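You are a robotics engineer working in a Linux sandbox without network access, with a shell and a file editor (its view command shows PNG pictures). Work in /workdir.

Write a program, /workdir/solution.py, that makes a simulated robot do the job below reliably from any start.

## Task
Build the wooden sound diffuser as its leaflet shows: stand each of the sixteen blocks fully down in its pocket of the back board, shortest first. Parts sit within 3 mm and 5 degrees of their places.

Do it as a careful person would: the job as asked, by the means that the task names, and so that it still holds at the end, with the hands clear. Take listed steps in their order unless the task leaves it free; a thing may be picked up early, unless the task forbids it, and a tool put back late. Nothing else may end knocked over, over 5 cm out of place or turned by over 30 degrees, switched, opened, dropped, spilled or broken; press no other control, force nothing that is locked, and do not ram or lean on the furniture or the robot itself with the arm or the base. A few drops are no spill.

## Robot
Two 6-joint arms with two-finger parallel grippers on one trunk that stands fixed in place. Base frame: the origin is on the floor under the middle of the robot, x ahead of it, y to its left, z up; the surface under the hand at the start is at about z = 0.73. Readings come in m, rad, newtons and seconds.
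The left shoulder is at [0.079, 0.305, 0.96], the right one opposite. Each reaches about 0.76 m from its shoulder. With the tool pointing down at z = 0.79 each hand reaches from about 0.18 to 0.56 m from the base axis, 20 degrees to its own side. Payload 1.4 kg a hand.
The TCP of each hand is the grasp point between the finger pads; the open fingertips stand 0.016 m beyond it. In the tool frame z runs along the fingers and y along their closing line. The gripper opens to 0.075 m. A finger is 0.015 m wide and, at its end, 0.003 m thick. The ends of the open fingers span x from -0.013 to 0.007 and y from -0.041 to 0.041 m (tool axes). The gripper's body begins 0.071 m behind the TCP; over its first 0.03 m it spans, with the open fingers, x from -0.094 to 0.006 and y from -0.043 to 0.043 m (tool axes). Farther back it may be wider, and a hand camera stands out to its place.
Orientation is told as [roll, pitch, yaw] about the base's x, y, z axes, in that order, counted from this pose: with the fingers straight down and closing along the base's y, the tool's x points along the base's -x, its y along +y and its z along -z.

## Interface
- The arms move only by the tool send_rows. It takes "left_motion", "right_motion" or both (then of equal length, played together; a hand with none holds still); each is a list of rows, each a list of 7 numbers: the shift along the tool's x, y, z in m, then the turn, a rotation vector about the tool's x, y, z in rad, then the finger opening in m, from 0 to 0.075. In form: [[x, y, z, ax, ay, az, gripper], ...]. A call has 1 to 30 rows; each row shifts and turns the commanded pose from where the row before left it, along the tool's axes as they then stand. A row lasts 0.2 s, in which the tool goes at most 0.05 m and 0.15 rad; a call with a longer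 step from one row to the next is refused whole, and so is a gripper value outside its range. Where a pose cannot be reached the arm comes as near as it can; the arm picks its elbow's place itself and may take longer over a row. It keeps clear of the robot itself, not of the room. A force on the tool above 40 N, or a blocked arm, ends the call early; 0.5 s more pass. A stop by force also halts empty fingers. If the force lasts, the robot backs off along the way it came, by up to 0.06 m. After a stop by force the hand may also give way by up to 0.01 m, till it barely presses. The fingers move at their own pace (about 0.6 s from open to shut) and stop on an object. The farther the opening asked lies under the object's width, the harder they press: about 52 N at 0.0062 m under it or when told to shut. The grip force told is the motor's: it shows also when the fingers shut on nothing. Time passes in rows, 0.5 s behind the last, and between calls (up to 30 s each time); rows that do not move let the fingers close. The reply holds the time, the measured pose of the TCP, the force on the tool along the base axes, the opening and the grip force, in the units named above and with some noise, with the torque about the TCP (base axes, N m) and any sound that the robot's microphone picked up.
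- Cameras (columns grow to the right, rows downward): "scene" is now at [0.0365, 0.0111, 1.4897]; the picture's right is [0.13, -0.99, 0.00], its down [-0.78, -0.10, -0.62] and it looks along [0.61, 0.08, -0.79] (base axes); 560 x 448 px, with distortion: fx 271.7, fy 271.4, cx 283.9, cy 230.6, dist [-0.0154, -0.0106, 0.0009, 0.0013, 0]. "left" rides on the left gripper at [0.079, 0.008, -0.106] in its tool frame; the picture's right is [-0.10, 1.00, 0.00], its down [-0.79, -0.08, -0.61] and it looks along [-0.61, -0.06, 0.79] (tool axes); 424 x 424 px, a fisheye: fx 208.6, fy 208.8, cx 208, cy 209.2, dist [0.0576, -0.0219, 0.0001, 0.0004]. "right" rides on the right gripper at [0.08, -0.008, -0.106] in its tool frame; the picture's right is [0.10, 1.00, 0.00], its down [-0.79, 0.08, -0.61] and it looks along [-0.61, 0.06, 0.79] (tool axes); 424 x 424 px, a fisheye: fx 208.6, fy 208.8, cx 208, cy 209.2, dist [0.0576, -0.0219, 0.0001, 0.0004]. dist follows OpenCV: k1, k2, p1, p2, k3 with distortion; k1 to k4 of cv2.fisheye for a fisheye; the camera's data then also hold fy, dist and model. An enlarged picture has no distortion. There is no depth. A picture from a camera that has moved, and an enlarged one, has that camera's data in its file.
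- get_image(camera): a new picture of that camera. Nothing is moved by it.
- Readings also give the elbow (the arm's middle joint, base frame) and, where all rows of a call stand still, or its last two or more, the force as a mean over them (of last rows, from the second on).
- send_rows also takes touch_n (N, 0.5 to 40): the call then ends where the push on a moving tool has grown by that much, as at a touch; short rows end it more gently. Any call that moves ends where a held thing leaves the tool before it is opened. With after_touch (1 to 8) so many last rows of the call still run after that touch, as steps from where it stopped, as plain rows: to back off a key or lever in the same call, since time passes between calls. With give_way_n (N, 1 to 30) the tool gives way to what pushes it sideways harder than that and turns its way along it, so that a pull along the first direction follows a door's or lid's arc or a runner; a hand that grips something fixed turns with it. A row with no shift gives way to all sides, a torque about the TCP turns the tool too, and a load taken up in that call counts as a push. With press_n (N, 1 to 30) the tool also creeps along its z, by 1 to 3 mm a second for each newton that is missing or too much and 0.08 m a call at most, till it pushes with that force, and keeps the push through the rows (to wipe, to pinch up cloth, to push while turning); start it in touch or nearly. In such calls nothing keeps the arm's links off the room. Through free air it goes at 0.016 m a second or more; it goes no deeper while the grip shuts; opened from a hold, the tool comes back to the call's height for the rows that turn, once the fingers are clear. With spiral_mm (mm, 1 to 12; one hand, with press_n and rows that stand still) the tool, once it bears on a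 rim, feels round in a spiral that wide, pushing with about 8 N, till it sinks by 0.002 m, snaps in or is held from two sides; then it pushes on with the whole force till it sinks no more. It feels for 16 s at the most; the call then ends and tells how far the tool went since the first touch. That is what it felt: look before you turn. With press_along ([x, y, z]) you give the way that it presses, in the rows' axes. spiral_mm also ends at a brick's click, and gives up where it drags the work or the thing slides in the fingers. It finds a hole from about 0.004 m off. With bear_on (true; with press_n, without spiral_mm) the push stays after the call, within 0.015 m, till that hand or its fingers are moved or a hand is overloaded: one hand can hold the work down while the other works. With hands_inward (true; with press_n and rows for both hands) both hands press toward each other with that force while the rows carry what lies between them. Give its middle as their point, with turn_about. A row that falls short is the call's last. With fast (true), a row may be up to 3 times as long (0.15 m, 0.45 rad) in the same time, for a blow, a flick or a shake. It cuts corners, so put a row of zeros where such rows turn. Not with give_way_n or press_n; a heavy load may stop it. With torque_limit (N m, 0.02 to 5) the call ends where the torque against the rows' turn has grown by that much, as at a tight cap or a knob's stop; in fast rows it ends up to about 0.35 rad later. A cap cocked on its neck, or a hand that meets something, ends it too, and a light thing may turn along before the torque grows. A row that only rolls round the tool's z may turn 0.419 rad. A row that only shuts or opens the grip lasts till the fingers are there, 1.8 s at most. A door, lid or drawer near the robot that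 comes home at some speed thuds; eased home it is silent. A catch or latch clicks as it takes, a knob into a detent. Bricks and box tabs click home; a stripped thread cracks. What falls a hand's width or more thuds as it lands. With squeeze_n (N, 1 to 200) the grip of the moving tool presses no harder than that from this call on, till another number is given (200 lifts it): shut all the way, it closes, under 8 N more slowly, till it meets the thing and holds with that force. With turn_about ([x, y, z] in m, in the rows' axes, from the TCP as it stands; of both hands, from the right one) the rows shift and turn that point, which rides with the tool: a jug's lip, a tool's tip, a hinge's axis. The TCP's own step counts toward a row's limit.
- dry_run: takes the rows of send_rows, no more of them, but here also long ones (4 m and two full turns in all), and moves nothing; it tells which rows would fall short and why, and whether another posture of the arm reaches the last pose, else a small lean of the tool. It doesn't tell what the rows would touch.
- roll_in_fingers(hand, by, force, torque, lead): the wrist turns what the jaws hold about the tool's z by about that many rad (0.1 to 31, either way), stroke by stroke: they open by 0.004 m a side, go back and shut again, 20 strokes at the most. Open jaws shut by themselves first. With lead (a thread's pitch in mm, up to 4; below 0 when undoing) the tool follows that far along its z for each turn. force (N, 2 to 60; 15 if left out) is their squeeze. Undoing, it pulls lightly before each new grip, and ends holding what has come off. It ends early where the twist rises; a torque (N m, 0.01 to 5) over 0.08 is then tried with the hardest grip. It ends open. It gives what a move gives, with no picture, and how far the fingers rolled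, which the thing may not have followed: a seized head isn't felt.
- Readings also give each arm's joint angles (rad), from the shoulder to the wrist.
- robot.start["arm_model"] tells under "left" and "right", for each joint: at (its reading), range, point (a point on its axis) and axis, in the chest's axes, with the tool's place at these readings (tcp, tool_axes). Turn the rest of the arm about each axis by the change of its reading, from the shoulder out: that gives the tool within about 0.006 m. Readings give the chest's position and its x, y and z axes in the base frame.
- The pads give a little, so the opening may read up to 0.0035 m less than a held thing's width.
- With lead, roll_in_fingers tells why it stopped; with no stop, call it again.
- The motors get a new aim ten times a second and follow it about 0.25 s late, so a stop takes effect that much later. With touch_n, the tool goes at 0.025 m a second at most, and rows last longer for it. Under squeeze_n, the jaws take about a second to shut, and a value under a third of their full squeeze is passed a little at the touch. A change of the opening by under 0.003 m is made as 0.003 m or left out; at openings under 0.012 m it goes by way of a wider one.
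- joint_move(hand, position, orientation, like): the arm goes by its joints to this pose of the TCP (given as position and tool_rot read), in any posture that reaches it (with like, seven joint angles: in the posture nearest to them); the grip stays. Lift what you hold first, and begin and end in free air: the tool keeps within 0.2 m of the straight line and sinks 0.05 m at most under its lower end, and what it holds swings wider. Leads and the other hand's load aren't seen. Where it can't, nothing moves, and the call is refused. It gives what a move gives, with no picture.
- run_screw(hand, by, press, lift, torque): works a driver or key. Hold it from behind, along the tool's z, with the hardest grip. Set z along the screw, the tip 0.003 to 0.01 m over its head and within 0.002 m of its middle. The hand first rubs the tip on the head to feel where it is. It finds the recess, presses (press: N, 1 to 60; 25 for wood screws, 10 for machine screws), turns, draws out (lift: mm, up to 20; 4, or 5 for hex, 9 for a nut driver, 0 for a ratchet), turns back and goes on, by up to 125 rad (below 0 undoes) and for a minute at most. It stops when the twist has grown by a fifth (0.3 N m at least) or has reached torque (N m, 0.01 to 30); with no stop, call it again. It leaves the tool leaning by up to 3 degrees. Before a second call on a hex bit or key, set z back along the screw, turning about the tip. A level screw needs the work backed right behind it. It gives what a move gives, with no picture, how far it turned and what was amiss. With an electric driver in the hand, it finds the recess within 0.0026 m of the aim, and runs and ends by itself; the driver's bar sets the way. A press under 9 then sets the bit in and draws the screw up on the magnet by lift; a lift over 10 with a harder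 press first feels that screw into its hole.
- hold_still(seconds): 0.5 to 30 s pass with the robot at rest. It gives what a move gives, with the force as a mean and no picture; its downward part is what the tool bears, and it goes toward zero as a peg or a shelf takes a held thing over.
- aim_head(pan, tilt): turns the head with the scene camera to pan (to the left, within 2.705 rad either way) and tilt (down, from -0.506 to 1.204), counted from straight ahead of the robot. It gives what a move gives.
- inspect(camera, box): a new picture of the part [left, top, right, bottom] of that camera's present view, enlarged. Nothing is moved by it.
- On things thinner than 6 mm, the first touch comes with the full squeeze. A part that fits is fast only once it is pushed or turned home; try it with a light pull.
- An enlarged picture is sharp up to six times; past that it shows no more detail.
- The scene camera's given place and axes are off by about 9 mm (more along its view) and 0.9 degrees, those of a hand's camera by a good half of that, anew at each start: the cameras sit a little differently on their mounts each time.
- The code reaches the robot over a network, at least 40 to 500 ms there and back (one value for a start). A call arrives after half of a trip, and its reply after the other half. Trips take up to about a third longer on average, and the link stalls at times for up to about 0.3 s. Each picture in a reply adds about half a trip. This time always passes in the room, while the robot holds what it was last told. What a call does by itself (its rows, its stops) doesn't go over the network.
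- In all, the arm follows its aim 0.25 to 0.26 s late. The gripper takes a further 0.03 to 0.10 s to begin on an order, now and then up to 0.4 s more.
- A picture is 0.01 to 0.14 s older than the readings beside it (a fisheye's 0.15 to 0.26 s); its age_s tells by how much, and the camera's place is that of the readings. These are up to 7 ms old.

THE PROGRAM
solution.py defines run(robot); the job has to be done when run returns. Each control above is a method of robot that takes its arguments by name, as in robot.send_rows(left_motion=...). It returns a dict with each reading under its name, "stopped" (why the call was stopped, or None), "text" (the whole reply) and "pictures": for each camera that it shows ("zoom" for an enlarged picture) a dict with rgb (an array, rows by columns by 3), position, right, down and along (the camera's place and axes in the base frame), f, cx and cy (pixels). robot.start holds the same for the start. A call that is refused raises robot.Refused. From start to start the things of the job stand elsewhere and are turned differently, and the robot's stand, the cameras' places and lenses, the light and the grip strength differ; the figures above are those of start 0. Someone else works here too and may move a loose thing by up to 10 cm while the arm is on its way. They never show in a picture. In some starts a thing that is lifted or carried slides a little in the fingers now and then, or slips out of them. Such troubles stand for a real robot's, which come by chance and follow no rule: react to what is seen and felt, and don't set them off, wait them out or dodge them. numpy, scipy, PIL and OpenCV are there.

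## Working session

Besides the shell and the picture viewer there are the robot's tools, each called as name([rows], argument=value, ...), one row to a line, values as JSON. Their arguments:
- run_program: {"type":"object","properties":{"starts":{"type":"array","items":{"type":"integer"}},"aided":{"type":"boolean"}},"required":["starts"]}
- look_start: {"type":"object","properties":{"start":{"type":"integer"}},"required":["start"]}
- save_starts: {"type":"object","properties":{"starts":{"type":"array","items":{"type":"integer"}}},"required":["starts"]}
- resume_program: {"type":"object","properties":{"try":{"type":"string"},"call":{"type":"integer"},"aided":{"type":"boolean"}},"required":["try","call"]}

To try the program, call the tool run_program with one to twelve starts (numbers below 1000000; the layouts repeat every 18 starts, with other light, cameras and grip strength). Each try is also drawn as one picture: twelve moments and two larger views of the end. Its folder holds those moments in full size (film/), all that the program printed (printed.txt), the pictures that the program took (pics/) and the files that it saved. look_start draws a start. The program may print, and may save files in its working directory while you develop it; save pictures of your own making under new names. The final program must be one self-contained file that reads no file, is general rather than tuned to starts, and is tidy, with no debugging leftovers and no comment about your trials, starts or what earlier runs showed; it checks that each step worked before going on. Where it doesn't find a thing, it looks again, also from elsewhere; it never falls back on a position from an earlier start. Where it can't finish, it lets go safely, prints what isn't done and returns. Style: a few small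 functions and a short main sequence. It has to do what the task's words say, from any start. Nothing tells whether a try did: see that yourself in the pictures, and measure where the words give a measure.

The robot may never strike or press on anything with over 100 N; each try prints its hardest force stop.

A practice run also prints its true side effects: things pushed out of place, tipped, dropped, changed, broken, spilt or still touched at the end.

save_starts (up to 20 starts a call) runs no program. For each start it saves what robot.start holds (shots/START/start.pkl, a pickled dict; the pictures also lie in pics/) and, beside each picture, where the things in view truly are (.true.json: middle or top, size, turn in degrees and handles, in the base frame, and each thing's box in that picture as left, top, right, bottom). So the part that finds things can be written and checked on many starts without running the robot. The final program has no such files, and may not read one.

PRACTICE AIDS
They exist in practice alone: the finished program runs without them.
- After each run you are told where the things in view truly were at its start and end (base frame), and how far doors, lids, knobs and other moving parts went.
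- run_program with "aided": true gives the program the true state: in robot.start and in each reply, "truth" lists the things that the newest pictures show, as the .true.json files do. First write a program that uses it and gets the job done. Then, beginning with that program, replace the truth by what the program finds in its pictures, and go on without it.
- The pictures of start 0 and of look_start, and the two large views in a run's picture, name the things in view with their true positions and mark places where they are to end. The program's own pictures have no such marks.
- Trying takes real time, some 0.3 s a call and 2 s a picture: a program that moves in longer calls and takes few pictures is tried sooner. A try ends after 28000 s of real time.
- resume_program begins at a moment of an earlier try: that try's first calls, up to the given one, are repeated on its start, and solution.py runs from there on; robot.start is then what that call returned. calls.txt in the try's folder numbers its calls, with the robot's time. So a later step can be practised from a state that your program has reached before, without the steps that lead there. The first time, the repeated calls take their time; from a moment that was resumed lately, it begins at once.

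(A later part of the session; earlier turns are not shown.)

View /workdir/dev/z.png

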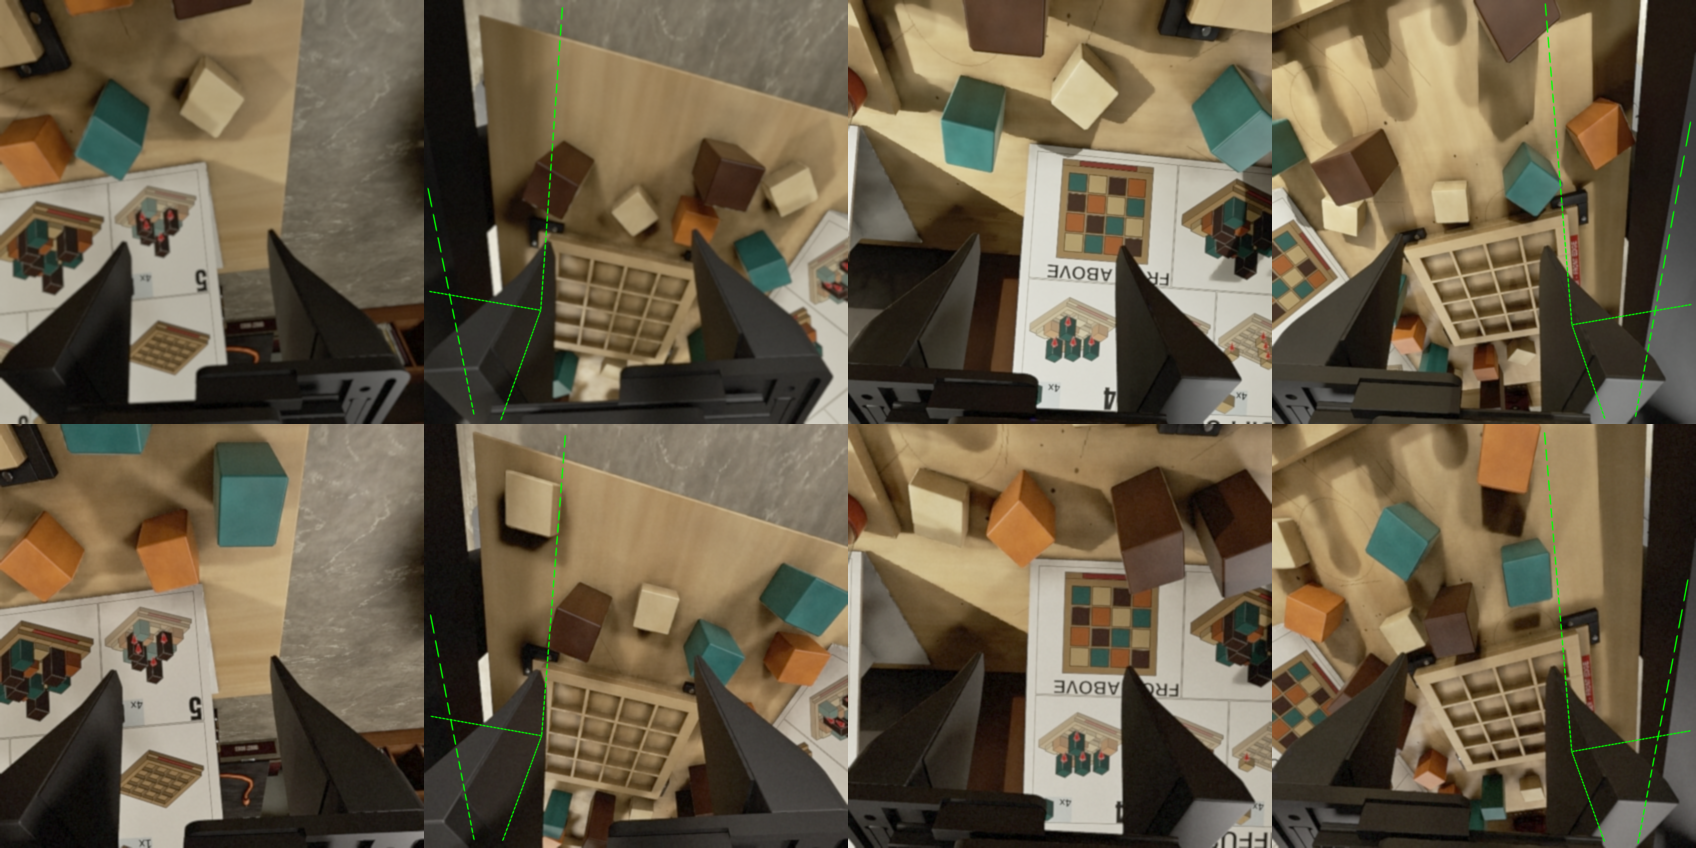

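View /workdir/runs/008_start4/film.png

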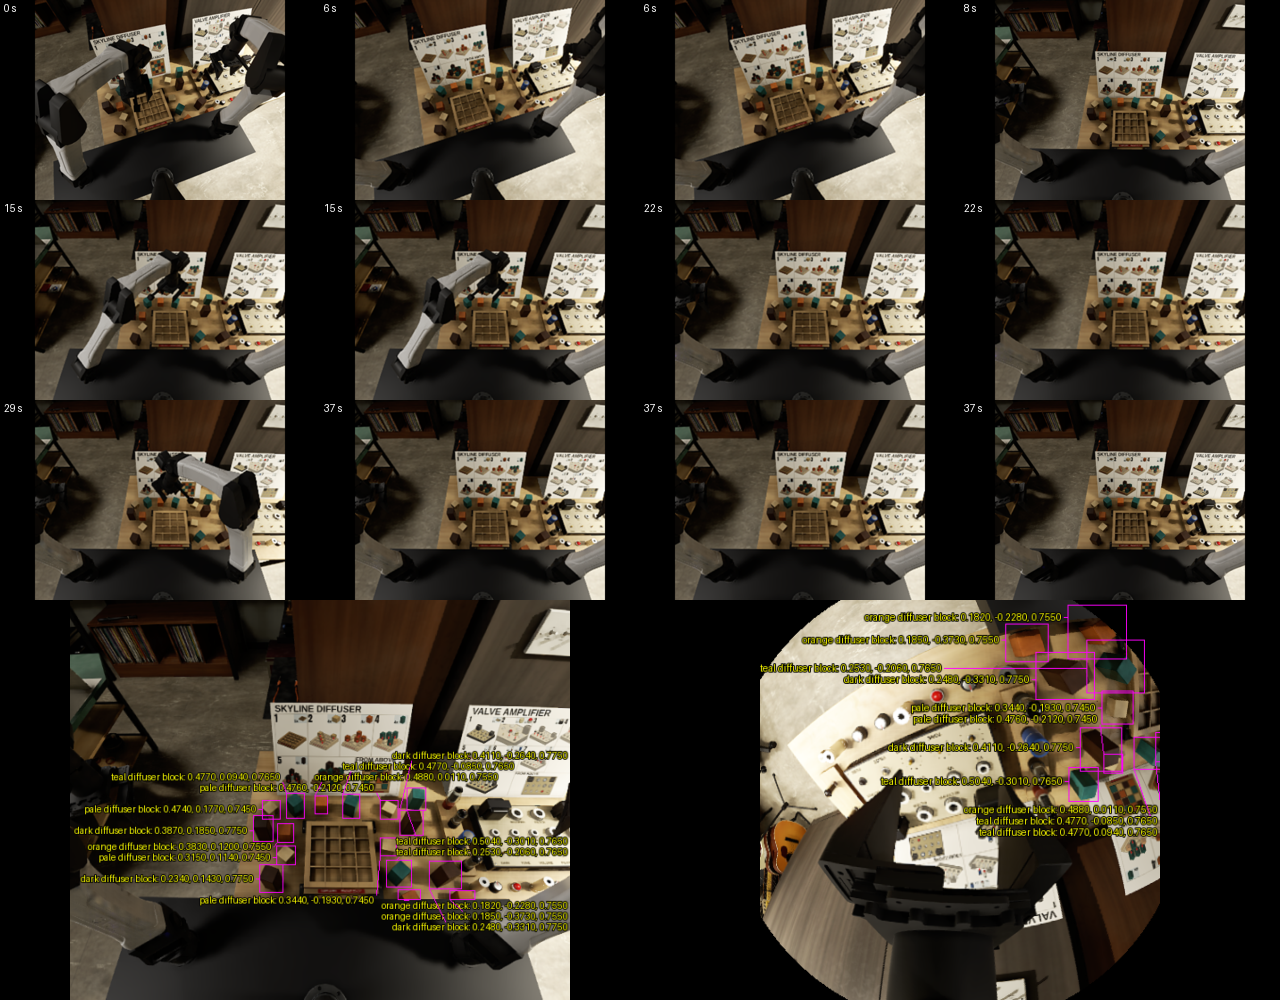

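```bash
cd /workdir && ls -la . src dev runs | head -120
```

```text
.:
total 40
drwxr-xr-x  8 agent agent 4096 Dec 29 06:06 .
drwxr-xr-x 22 root  root  4096 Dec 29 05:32 ..
drwxr-xr-x  2 agent agent 4096 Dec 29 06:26 dev
drwxr-xr-x  2 agent agent 4096 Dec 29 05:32 pics
drwxr-xr-x 29 agent agent 4096 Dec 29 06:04 runs
drwxr-xr-x 20 agent agent 4096 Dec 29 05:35 shots
-rw-r--r--  1 agent agent 3931 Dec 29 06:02 solution.py
drwxr-xr-x  2 agent agent 4096 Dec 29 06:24 src
drwxr-xr-x  3 agent agent 4096 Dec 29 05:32 start0

dev:
total 27660
drwxr-xr-x 2 agent agent     4096 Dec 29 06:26 .
drwxr-xr-x 8 agent agent     4096 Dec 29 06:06 ..
-rw-r--r-- 1 agent agent      843 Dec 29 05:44 a1.py
-rw-r--r-- 1 agent agent      765 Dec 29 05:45 a2.py
-rw-r--r-- 1 agent agent     1045 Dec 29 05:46 a3.py
-rw-r--r-- 1 agent agent     2037 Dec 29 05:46 a4.py
-rw-r--r-- 1 agent agent      871 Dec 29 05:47 a5.py
-rw-r--r-- 1 agent agent     1993 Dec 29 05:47 a6.py
-rw-r--r-- 1 agent agent      996 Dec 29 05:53 a7.py
-rw-r--r-- 1 agent agent     1467 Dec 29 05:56 a8.py
-rw-r--r-- 1 agent agent     2876 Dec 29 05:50 arm1.py
-rw-r--r-- 1 agent agent     1213 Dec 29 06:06 b1.py
-rw-r--r-- 1 agent agent     1085 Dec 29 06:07 b2.py
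-rw-r--r-- 1 agent agent      882 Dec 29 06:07 b3.py
-rw-r--r-- 1 agent agent     1559 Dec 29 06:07 b4.py
-rw-r--r-- 1 agent agent     1385 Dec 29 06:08 b5.py
-rw-r--r-- 1 agent agent      975 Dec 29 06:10 b6.py
-rw-r--r-- 1 agent agent     1463 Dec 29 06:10 b7.py
-rw-r--r-- 1 agent agent      551 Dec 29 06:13 b8.py
-rw-r--r-- 1 agent agent     1271 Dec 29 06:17 b9.py
-rw-r--r-- 1 agent agent     1111 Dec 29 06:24 c1.py
-rw-r--r-- 1 agent agent      722 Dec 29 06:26 c2.py
-rw-r--r-- 1 agent agent      256 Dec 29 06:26 c3.py
-rw-r--r-- 1 agent agent    23641 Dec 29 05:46 cal0.pkl
-rw-r--r-- 1 agent agent   267464 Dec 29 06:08 cols.npy
-rw-r--r-- 1 agent agent     1855 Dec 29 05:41 ex_common.py
-rw-r--r-- 1 agent agent      606 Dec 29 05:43 grip.py
-rw-r--r-- 1 agent agent     1013 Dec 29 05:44 grip2.py
-rw-r--r-- 1 agent agent 14980060 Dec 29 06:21 grounds.pkl
-rw-r--r-- 1 agent agent     1714 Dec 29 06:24 h.py
-rw-r--r-- 1 agent agent     1148 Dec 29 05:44 kin.py
-rw-r--r-- 1 agent agent  3770632 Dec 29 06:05 m0.png
-rw-r--r-- 1 agent agent  2892518 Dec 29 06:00 m1.png
-rw-r--r-- 1 agent agent  2824182 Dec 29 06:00 m2.png
-rw-r--r-- 1 agent agent      415 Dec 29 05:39 mont.py
-rw-r--r-- 1 agent agent     1020 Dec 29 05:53 plot.py
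-rw-r--r-- 1 agent agent     5954 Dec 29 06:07 truecam.pkl
-rw-r--r-- 1 agent agent     4619 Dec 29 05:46 vis0.py
-rw-r--r-- 1 agent agent  1944122 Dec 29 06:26 z.png
-rw-r--r-- 1 agent agent  1464311 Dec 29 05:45 z2.png

runs:
total 116
drwxr-xr-x 29 agent agent 4096 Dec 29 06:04 .
drwxr-xr-x  8 agent agent 4096 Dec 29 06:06 ..
drwxr-xr-x  4 agent agent 4096 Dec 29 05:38 002_start0
drwxr-xr-x  4 agent agent 4096 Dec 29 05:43 003_start0
drwxr-xr-x  4 agent agent 4096 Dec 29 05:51 004_start0
drwxr-xr-x  4 agent agent 4096 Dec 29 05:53 005_start0
drwxr-xr-x  4 agent agent 4096 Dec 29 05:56 006_start0
drwxr-xr-x  4 agent agent 4096 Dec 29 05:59 007_start16
drwxr-xr-x  4 agent agent 4096 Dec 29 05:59 007_start3
drwxr-xr-x  4 agent agent 4096 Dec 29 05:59 007_start4
drwxr-xr-x  4 agent agent 4096 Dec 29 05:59 007_start9
drwxr-xr-x  4 agent agent 4096 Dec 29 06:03 008_start0
drwxr-xr-x  4 agent agent 4096 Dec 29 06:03 008_start1
drwxr-xr-x  4 agent agent 4096 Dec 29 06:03 008_start2
drwxr-xr-x  4 agent agent 4096 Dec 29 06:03 008_start3
drwxr-xr-x  4 agent agent 4096 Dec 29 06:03 008_start4
drwxr-xr-x  4 agent agent 4096 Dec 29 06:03 008_start5
drwxr-xr-x  4 agent agent 4096 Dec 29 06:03 008_start6
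drwxr-xr-x  4 agent agent 4096 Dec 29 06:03 008_start7
drwxr-xr-x  4 agent agent 4096 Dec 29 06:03 008_start8
drwxr-xr-x  4 agent agent 4096 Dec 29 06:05 009_start10
drwxr-xr-x  4 agent agent 4096 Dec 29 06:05 009_start11
drwxr-xr-x  4 agent agent 4096 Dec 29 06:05 009_start12
drwxr-xr-x  4 agent agent 4096 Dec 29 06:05 009_start13
drwxr-xr-x  4 agent agent 4096 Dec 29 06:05 009_start14
drwxr-xr-x  4 agent agent 4096 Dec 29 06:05 009_start15
drwxr-xr-x  4 agent agent 4096 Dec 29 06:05 009_start16
drwxr-xr-x  4 agent agent 4096 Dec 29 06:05 009_start17
drwxr-xr-x  4 agent agent 4096 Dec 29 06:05 009_start9

src:
total 52
drwxr-xr-x 2 agent agent 4096 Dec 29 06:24 .
drwxr-xr-x 8 agent agent 4096 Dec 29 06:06 ..
-rw-r--r-- 1 agent agent 2618 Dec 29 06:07 a_geom.py
-rw-r--r-- 1 agent agent 6620 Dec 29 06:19 b_view.py
-rw-r--r-- 1 agent agent 6570 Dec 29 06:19 c_things.py
-rw-r--r-- 1 agent agent 5432 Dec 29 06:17 d_world.py
-rw-r--r-- 1 agent agent 9336 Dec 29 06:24 e_arm.py
-rw-r--r-- 1 agent agent 3625 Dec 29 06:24 f_plan.py
```

```bash
cd /workdir && cat src/a_geom.py src/b_view.py
```

```text
"""Builds the skyline diffuser: sixteen blocks, shortest first, into the pockets that the leaflet shows."""
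import itertools
from collections import namedtuple

import cv2
import numpy as np
from numpy.linalg import inv, norm
from scipy.optimize import linear_sum_assignment
from scipy.spatial.transform import Rotation

NAMES = ("pale", "orange", "teal", "dark")
HEIGHTS = (0.03, 0.05, 0.07, 0.09)
WIDTH, PITCH, POCKET, BOARD_HALF, POCKET_DEPTH = 0.04, 0.045, 0.041, 0.104, 0.012
TABLE, RIM = 0.73, 0.755


# ---------------------------------------------------------------- geometry

def frame(shift=(0, 0, 0), turn=(0, 0, 0)):
    """Poses (4 x 4, broadcast) from shifts and rotation vectors."""
    shift, turn = np.broadcast_arrays(np.array(shift, float), np.array(turn, float))
    pose = np.tile(np.eye(4), shift.shape[:-1] + (1, 1))
    pose[..., :3, :3] = Rotation.from_rotvec(turn.reshape(-1, 3).copy()).as_matrix().reshape(shift.shape + (3,))
    pose[..., :3, 3] = shift
    return pose


def twist(pose):
    return np.r_[pose[:3, 3], Rotation.from_matrix(pose[:3, :3]).as_rotvec()]


def apply(pose, points):
    """Every pose applied to every point."""
    moved = points.reshape(-1, 3) @ np.swapaxes(pose[..., :3, :3], -1, -2) + pose[..., None, :3, 3]
    return moved.reshape(pose.shape[:-2] + points.shape)


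def grid(*axes):
    return np.stack(np.meshgrid(*axes, indexing="ij"), -1).reshape(-1, len(axes))


def yawed(angles):
    return frame(turn=np.multiply.outer(angles, (0, 0, 1)))


def square(centre, half):
    corners = np.array([(-1, -1, 0), (1, -1, 0), (1, 1, 0), (-1, 1, 0)]) * half + centre
    return np.stack([corners, np.roll(corners, -1, 0)], 1)


def pieces(edges, count):
    """Cuts each edge into short pieces."""
    t = ((np.arange(count)[:, None] + (0.15, 0.85)) / count)[..., None]
    return (edges[:, None, None, 0] * (1 - t) + edges[:, None, None, 1] * t).reshape(-1, 2, 3)


Box = namedtuple("Box", "pose half")
CORNERS = grid((-1, 1), (-1, 1), (-1, 1))
CUBE_EDGES = np.array([(a, b) for a, b in itertools.combinations(CORNERS, 2) if (a != b).sum() == 1])
DOWN = frame(turn=(0, np.pi, 0))
QUARTERS = yawed(np.arange(4) * np.pi / 2)
POCKETS = grid(np.linspace(1.5, -1.5, 4) * PITCH, np.linspace(1.5, -1.5, 4) * PITCH, [0])
RIM_EDGES = np.concatenate([pieces(square(centre, POCKET / 2), 3) for centre in POCKETS]
                           + [pieces(square(0, BOARD_HALF), 12)])
RIM_SIGNS = np.r_[np.ones(192), np.zeros(48)]
ROBOT_PLATE = Box(frame((-0.038, 0, 0.66)), np.array((0.2, 0.4, 0.2)))


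def half_of(kind):
    return np.array((WIDTH, WIDTH, HEIGHTS[kind])) / 2


# ---------------------------------------------------------------- pictures

class View:
    """An enlarged picture with its camera's pose."""

    def __init__(self, picture):
        self.rgb = cv2.GaussianBlur(picture["rgb"].astype(np.float32), (0, 0), 0.7)
        root = np.sqrt(self.rgb + 10)
        self.tone = 3 * root - 2 * root.mean(2, keepdims=True)
        self.focal, self.centre = picture["f"], np.array((picture["cx"], picture["cy"]))
        axes = Rotation.from_matrix(np.column_stack([picture[key] for key in ("right", "down", "along")]))
        self.pose = frame(picture["position"], axes.as_rotvec())

    def pixels(self, points):
        seen = apply(inv(self.pose), points)
        return self.centre + self.focal * seen[..., :2] / np.maximum(seen[..., 2:], 0.01)

    def sample(self, image, pixels):
        spots = pixels.reshape(-1, 2).astype(np.float32)
        padded = np.resize(spots, (len(spots) // 512 + 1, 512, 2))
        values = cv2.remap(image, padded, None, cv2.INTER_LINEAR, borderMode=cv2.BORDER_CONSTANT)
        return values.reshape(-1, *image.shape[2:])[:len(spots)].reshape(pixels.shape[:-1] + image.shape[2:])

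    def shows(self, points, boxes=()):
        """Which points lie in the picture and behind none of the boxes."""
        pixels = self.pixels(points)
        shown = ((pixels > 3) & (pixels < np.array(self.rgb.shape[1::-1]) - 4)).all(-1)
        for box in boxes:
            back = inv(box.pose)
            eye = apply(back, self.pose[:3, 3])
            ray = apply(back, points) - eye + 1e-9
            one, other = (-box.half - eye) / ray, (box.half - eye) / ray
            enters, leaves = np.minimum(one, other).max(-1), np.maximum(one, other).min(-1)
            shown &= (enters > leaves) | (enters > 1) | (leaves < 0)
        return shown

    def scale(self, point):
        """Pixels to a metre at that point."""
        return self.focal / norm(point - self.pose[:3, 3])

    def scan(self, edges, poses, blur, weights=1.0, boxes=()):
        """How well the picture's edges run along the model's, for each of many poses."""
        gx, gy = (cv2.Sobel(self.tone, -1, *order, scale=0.125) for order in ((1, 0), (0, 1)))
        field = np.dstack([(gx * gx - gy * gy).sum(2), (2 * gx * gy).sum(2)])
        field /= (gx * gx + gy * gy).sum(2, keepdims=True) + 0.15
        for box in boxes:
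            corners = self.pixels(apply(box.pose, CORNERS * (box.half + 0.002)))
            cv2.fillConvexPoly(field, cv2.convexHull(corners.clip(-9999, 9999).astype(np.int32)), 0)
        field = cv2.GaussianBlur(field, (0, 0), blur * self.scale(poses[:, :3, 3].mean(0)))
        scores = []
        for part in np.array_split(poses, len(poses) * len(edges) // 200000 + 1):
            ends = self.pixels(apply(part, edges))
            along = (ends[:, :, 1] - ends[:, :, 0]) @ (1, 1j) + 1e-6
            scores.append(-(self.sample(field, ends.mean(2)) @ (1, 1j) * along.conj() / along).real)
        return (np.concatenate(scores) * weights).mean(1)

    def measure(self, edges, signs, reach):
        """The normal of each piece of edge, the nearest edge in the picture and its strength."""
        ends = self.pixels(edges)
        along = ends[:, 1] - ends[:, 0]
        normal = along[:, ::-1] * (-1, 1) / (norm(along, axis=1, keepdims=True) + 1e-9)
        steps = np.arange(-int(reach) - 3, int(reach) + 4)
        line = ends[:, None, 0] + np.linspace(0, 1, 7)[:, None] * along[:, None]
        profile = self.sample(self.tone, line[:, :, None] + steps[:, None] * normal[:, None, None]).mean(1)
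        slope = profile[:, 2:] - profile[:, :-2]
        strength = norm(slope, axis=2) * np.where(slope.sum(2) * signs[:, None] >= 0, 1, 0.1)
        before, middle, after, steps = strength[:, :-2], strength[:, 1:-1], strength[:, 2:], steps[2:-2]
        merit = ((middle >= before) & (middle > after)) * np.minimum(middle, 1.5 + 0.2 * middle)
        best = np.arange(len(edges)), (merit * np.exp(-1.4 * (steps / reach) ** 2)).argmax(1)
        bend = np.minimum(before + after - 2 * middle, -1e-6)
        offset = steps[best[1]] + np.clip(0.5 * (before - after) / bend, -0.5, 0.5)[best]
        return normal, ends.mean(1) + offset[:, None] * normal, merit[best]

    def fit(self, edges, pose, slack, reach, signs=0):
        """Draws the model's edges onto the picture's. Gives its pose and which of the pieces agree."""
        if not len(edges):
            return pose, np.zeros(0, bool)
        guess, middles, prior = pose, edges.mean(1), np.diag(1 / np.square(slack))
        for span in np.geomspace(max(reach * self.scale(apply(pose, middles.mean(0))), 2), 2, 5):
            normal, target, strength = self.measure(apply(pose, edges), signs + np.zeros(len(edges)), span)
            for _ in range(3):
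                to_camera = inv(self.pose) @ pose
                seen = apply(to_camera, middles)
                miss = ((target - self.pixels(apply(pose, middles))) * normal).sum(1)
                rate = np.c_[normal, -(normal * seen[:, :2]).sum(1) / seen[:, 2]] * self.focal / seen[:, 2:]
                rate = rate @ to_camera[:3, :3]
                rate = np.c_[rate, np.cross(middles, rate)]
                weight = np.minimum(strength, 1) ** 2 / ((span / 4) ** 2 + miss ** 2 / 2)
                step = np.linalg.solve(rate.T * weight @ rate + prior,
                                       rate.T @ (weight * miss) + prior @ twist(inv(pose) @ guess))
                pose = pose @ frame(step[:3], step[3:])
        return pose, (abs(miss) < 0.8 + 0.0003 * self.focal / seen[:, 2]) & (strength > 0.35)

    def register(self, edges, signs, slack, reach):
        """Corrects the camera's pose by edges whose place is known. Gives which of them agree."""
        pose, agree = self.fit(apply(inv(self.pose), edges), self.pose, slack, reach, signs)
        self.pose = self.pose @ inv(pose) @ self.pose
        return agree

    def locate(self, edges, poses, slack, reach, signs=0, boxes=()):
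        """The pose in which a model fits best, from a coarse set of poses, and its share of agreeing edges."""
        fits = []
        for pose in poses[np.argsort(-self.scan(edges, poses, reach / 3))[:6]]:
            shown = self.shows(apply(pose, edges), boxes).all(1)
            pose, agree = self.fit(edges[shown], pose, slack, reach, (signs + np.zeros(len(edges)))[shown])
            fits.append((pose, agree.sum() / max(len(agree), len(edges) / 2)))
        return max(fits, key=lambda fit: fit[1])


def placings(xs, ys, z, yaws):
    return (frame(grid(xs, ys, [z]))[:, None] @ yawed(yaws)).reshape(-1, 4, 4)
```

```bash
cd /workdir && cat src/c_things.py src/d_world.py
```

```text
# ---------------------------------------------------------------- blocks, board and leaflet in pictures

Block = namedtuple("Block", "pose half kind")
BLOCK_PIECES = pieces(CUBE_EDGES, 4)
BLOCK_SIDES = np.repeat(CUBE_EDGES.mean(1), 4, axis=0)
BLOCK_SKIN = np.concatenate([np.roll(grid((-1, 1), (-0.6, 0, 0.6), (-0.6, 0, 0.6)), i, 1) for i in range(3)])
STANDING = np.array((0.005, 0.005, 1e-5, 1e-5, 1e-5, 0.15))
SHEET = frame(turn=(0, -np.pi / 3, 0))
SHEET_HALF = np.array((0.15, 0.212, 0.002))
MAP_MIDDLE, MAP_PITCH = np.array((0.066, -0.126, 0)), 0.0206


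def make_block(kind, pose):
    return Block(pose, half_of(kind), kind)


def tints(rgb):
    """How red, how yellow and how light each colour is."""
    r, g, b = np.moveaxis(np.log(rgb + 8), -1, 0)
    return r - g, g - b, (r + g + b) / 3


def coloured(rgb, kind):
    red, yellow, light = tints(rgb)
    return [(abs(red - 0.14) < 0.2) & (abs(yellow - 0.34) < 0.3) & (light > 3.4),
            (red > 0.3) & (yellow > 0.25) & (yellow + 0.7 * light > 3.3),
            red < -0.1,
            (red > 0.55 * yellow) & (yellow < 0.65) & (light < 4.7)][kind]


def facing(view, poses, half, sides):
    """Which of a block's edges or faces are turned toward the camera."""
    eye = apply(inv(poses), view.pose[:3, 3])
    return (np.trunc(sides) * eye[..., None, :] > half).any(-1)


def outline(view, block, boxes):
    """The pieces of a block's edges that should be in view."""
    edges = BLOCK_PIECES[facing(view, block.pose, block.half, BLOCK_SIDES)] * (block.half - 0.0004)
    return edges[view.shows(apply(block.pose, edges), boxes).all(1)]


def refit(view, block, boxes, slack=STANDING, reach=0.005):
    """The block as the picture shows it, how well it agrees (0 to 1) and how much of it is in view."""
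    for span in (reach, 0.002):
        pose, agree = view.fit(outline(view, block, boxes), block.pose, slack, span)
        block = block._replace(pose=pose)
    top = apply(pose, BLOCK_SKIN[np.trunc(BLOCK_SKIN) @ pose[2, :3] > 0.57] * block.half)
    shown = view.shows(top, boxes)
    colour = coloured(view.sample(view.rgb, view.pixels(top[shown])), block.kind).sum() / max(shown.sum(), 1)
    return block, float(agree.sum() / (len(agree) + 3) * min(colour / 0.75, 1)), min(len(agree) / 32, shown.mean())


def inside(points, box, margin):
    return (abs(apply(inv(box.pose), points)) < box.half + margin).all(-1)


def candidates(view, kind, stances, floor, area, boxes):
    """Poses at which a block of this kind may rest, likeliest first."""
    half = half_of(kind)
    rise = abs(stances[0, 2, :3]) @ half
    spots = grid(np.arange(*area[0], 0.003), np.arange(*area[1], 0.003), [floor + rise])
    probes = spots[:, None] + grid((-0.01, 0.01), (-0.01, 0.01), [rise])
    right = coloured(view.sample(view.rgb, view.pixels(probes)), kind)
    spots, probes, right = (array[right.any(1)] for array in (spots, probes, right))
    shown = view.shows(probes, boxes)
    keep = shown.any(1) & (right | ~shown).all(1)
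    for box in boxes:
        keep &= ~inside(spots - (0, 0, rise - 0.014), box, 0.012)
    poses = (frame(spots[keep])[:, None] @ stances).reshape(-1, 4, 4)
    if len(poses):
        seen = facing(view, poses, half, CUBE_EDGES.mean(1)).repeat(2, axis=1)
        poses = poses[np.argsort(-view.scan(pieces(CUBE_EDGES, 2) * half, poses, 0.0015, seen, boxes))]
    return poses


def search(view, kind, poses, boxes, count, slack=STANDING):
    """Up to so many blocks that the picture bears out, from the likeliest poses on."""
    found = []
    for _ in range(count + 10):
        if len(poses):
            others = boxes + [block for _, block in found]
            block, score, shown = refit(view, make_block(kind, poses[0]), others, slack)
            body = apply(block.pose, BLOCK_PIECES[:, 0] * block.half)
            good = score > 0.67 and shown > 0.55 and not any(inside(body, box, -0.002).any() for box in others)
            found += [(score, block)] * bool(good)
            poses = poses[norm(poses[:, :2, 3] - poses[0, :2, 3], axis=1) > (0.03 if good else 0.008)]
    return [block for _, block in sorted(found, key=lambda pair: -pair[0])[:count]]


def find_board(view, near, spread, yaws):
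    """The board's pose in the picture, or None."""
    xs, ys = (np.arange(-spread, spread, 0.009) + middle for middle in near)
    slack = (0.01, 0.01, 0.02, 0.03, 0.03, 0.1)
    pose, score = view.locate(RIM_EDGES, placings(xs, ys, RIM, yaws), slack, 0.01, RIM_SIGNS)
    return pose if score > 0.7 else None


def label_in_front(view, board):
    """The board's pose with the edge that bears the red label toward -x."""
    label = apply(board @ QUARTERS, grid([-0.113], np.linspace(-0.05, 0.05, 21), [-0.012]))
    red = tints(view.sample(view.rgb, view.pixels(label)))[0]
    return board @ QUARTERS[((red > 0.45).mean(1) + (0.3, 0, 0, 0)).argmax()]


def find_leaflet(view, board):
    """The leaflet that leans behind the board, as a thin box, or None."""
    rim = square((1, 0, 0), 1) * SHEET_HALF
    cells = [square(MAP_MIDDLE + centre * MAP_PITCH / PITCH, MAP_PITCH / 2) for centre in POCKETS]
    edges = apply(SHEET, np.concatenate([pieces(rim, 16), *cells]))
    poses = placings(board[0, 3] + np.arange(0.12, 0.36, 0.008), board[1, 3] + np.arange(-0.2, 0.2, 0.008),
                     TABLE, np.arange(-0.3, 0.3, 0.04))
    pose, score = view.locate(edges, poses, STANDING * (2, 2, 500, 1, 1000, 1), 0.008)
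    return Box(pose @ SHEET @ frame((SHEET_HALF[0], 0, 0)), SHEET_HALF) if score > 0.5 else None


def read_map(view, leaflet, boxes):
    """The kind of block for each pocket, as the leaflet's view from above shows it, or None."""
    spots = POCKETS[:, None] * MAP_PITCH / PITCH + grid(*[np.linspace(-0.006, 0.006, 4)] * 2, [0])
    spots = apply(leaflet.pose, spots + MAP_MIDDLE - (SHEET_HALF[0], 0, 0))
    shown = view.shows(spots, [Box(box.pose, box.half + 0.002) for box in boxes])
    if (~shown.any(1)).sum() > 1:
        return None
    red, yellow, light = ((tint * shown).sum(1) / np.maximum(shown.sum(1), 1)
                          for tint in tints(view.sample(view.rgb, view.pixels(spots))))
    seen = shown.any(1)
    cells = np.c_[red, yellow, light] - [tint[seen].mean() for tint in (red, yellow, light)]
    inks = np.array([(0, 0.1, 0.55), (0.5, 0.25, 0.1), (-0.6, -0.15, 0), (0.1, -0.2, -0.65)])
    cost = norm(cells[:, None] - inks, axis=2) * seen[:, None]
    kinds = linear_sum_assignment(cost.repeat(4, axis=1))[1] // 4
    return list(kinds) if (cost[range(16), kinds] <= cost.min(1)).all() else None


# ---------------------------------------------------------------- what is known of the table

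CELL, MAP_CORNER, MAP_SHAPE = 0.002, np.array((0.1, -0.6)), (400, 520)
AREA = ((0.15, 0.76), (-0.42, 0.36))
MARGINS = np.array((0.002, 0.004, 0.006, 0.008, 0.012, 0.016))
UPRIGHT = yawed(np.radians(np.arange(0, 90, 10)))
LYING = yawed(np.radians(np.arange(0, 180, 10))) @ frame(turn=(np.pi / 2, 0, 0))


def disc(radius):
    return cv2.getStructuringElement(cv2.MORPH_ELLIPSE, (2 * int(radius) + 1,) * 2)


def grown(boxes, margin):
    return [Box(box.pose, box.half + margin) for box in boxes]


def clutter_heights(view, world):
    """A height map of the strange things around the kit, from how far their shapes reach up in the picture."""
    board = world.board
    wood = view.sample(view.rgb, view.pixels(apply(board, pieces(square(0, 0.098), 8).mean(1))))
    red, yellow, light = (tint - np.median(usual) for tint, usual in zip(tints(view.rgb), tints(wood)))
    odd = ((yellow < -0.17 - 0.25 * np.maximum(light, 0)) | (red - 0.55 * yellow > 0.25)).astype(np.uint8)
    scale = view.scale(board[:3, 3])
    odd = cv2.morphologyEx(odd, cv2.MORPH_CLOSE, disc(0.004 * scale))
    odd = cv2.morphologyEx(odd, cv2.MORPH_TOPHAT, disc(0.035 * scale))
    rows, columns = np.nonzero(odd)
    rays = np.c_[(np.c_[columns, rows] - view.centre) / view.focal, np.ones(len(rows))] @ view.pose[:3, :3].T
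    ends = view.pose[:3, 3] + rays * (TABLE - view.pose[2, 3]) / rays[:, 2:]
    odd[rows, columns] = view.shows(ends, grown(world.boxes(), 0.006))
    odd = cv2.dilate(cv2.erode(odd, disc(0.004 * scale)), disc(0.007 * scale))
    cells = grid(*(MAP_CORNER[i] + CELL * np.arange(MAP_SHAPE[i]) for i in range(2)), [TABLE])
    heights, gaps = np.zeros(len(cells), np.float32), np.zeros(len(cells))
    for rise in np.arange(0, 0.14, 0.005):
        filled = view.sample(odd, view.pixels(cells + (0, 0, rise))) > 0
        gaps += 0.005 * ~filled
        heights[filled & (gaps < 0.036)] = rise
    spots = np.array([block.pose[:2, 3] for block in world.loose] + [board[:2, 3], (0.1, -0.3), (0.1, 0.3)])
    kit = cv2.fillConvexPoly(np.zeros(MAP_SHAPE, np.uint8), cv2.convexHull(np.c_[cell_of(spots)[::-1]]), 1)
    return TABLE + heights.reshape(MAP_SHAPE) * (cv2.dilate(kit, disc(0.035 / CELL)) == 0)


def stamp(heights, box):
    """Raises a height map to the top of a box."""
    for axis in np.nonzero(abs(box.pose[2, :3]) > 0.05)[0]:
        spans = [np.linspace(-half, half, int(1600 * half) + 2) for half in box.half]
        spans[axis] = [np.sign(box.pose[2, axis]) * box.half[axis]]
        points = apply(box.pose, grid(*spans))
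        np.maximum.at(heights, cell_of(points), points[:, 2])


def cell_of(points):
    cells = np.clip(np.rint((points[..., :2] - MAP_CORNER) / CELL).astype(np.int32), 0, np.int32(MAP_SHAPE) - 1)
    return cells[..., 0], cells[..., 1]


class World:
    """The board, the leaflet and the blocks, in a frame in which the board lies level."""

    def __init__(self, board, leaflet):
        self.board, self.leaflet = board, leaflet
        self.slab = Box(board @ frame((0, 0, -0.0135)), np.array((BOARD_HALF, BOARD_HALF, 0.0125)))
        self.loose, self.seated, self.pattern = [], {}, None
        self.ground = np.full(MAP_SHAPE, TABLE, np.float32)

    def blocks(self, but=None):
        return [block for block in [*self.seated.values(), *self.loose] if block is not but]

    def boxes(self, but=None):
        return [self.slab, self.leaflet, ROBOT_PLATE] + self.blocks(but)

    def lacking(self, kind):
        return 4 - sum(block.kind == kind for block in self.blocks())

    def seat(self, pocket, kind):
        """A block as it stands in that pocket."""
        return make_block(kind, self.board @ frame(POCKETS[pocket] + (0, 0, HEIGHTS[kind] / 2 - POCKET_DEPTH)))

    def landmarks(self, view, hiding, loose=True):
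        """The known edges that should be in view, and their signs."""
        rims = apply(self.board, RIM_EDGES)
        shown = view.shows(rims, self.boxes()[1:] + hiding).all(1)
        edges = [rims[shown]] + [apply(block.pose, outline(view, block, self.boxes(block) + hiding))
                                 for block in (self.blocks() if loose else self.seated.values())]
        edges = np.concatenate(edges)
        return edges, np.r_[RIM_SIGNS[shown], np.zeros(len(edges) - shown.sum())]

    def update(self, view, hiding=()):
        """Follows the loose blocks that are in view, forgets those that are gone and looks for missing ones."""
        for block in list(self.loose):
            again, score, shown = refit(view, block, self.boxes(block) + list(hiding))
            if shown > 0.55:
                self.loose = [other for other in self.loose if other is not block] + [again] * (score > 0.5)
        for kind in (3, 2, 1, 0):
            if self.lacking(kind) > 0:
                boxes = self.boxes() + list(hiding)
                poses = candidates(view, kind, UPRIGHT, TABLE, AREA, boxes)
                self.loose += search(view, kind, poses, boxes, self.lacking(kind))

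    def terrain(self, but=None):
        """Height maps of all that stands on the table, widened by each of the margins."""
        heights = self.ground.copy()
        for box in [self.slab, self.leaflet] + self.blocks(but):
            stamp(heights, box)
        return np.array([cv2.dilate(heights, disc(margin / CELL + 0.5)) for margin in MARGINS])
```

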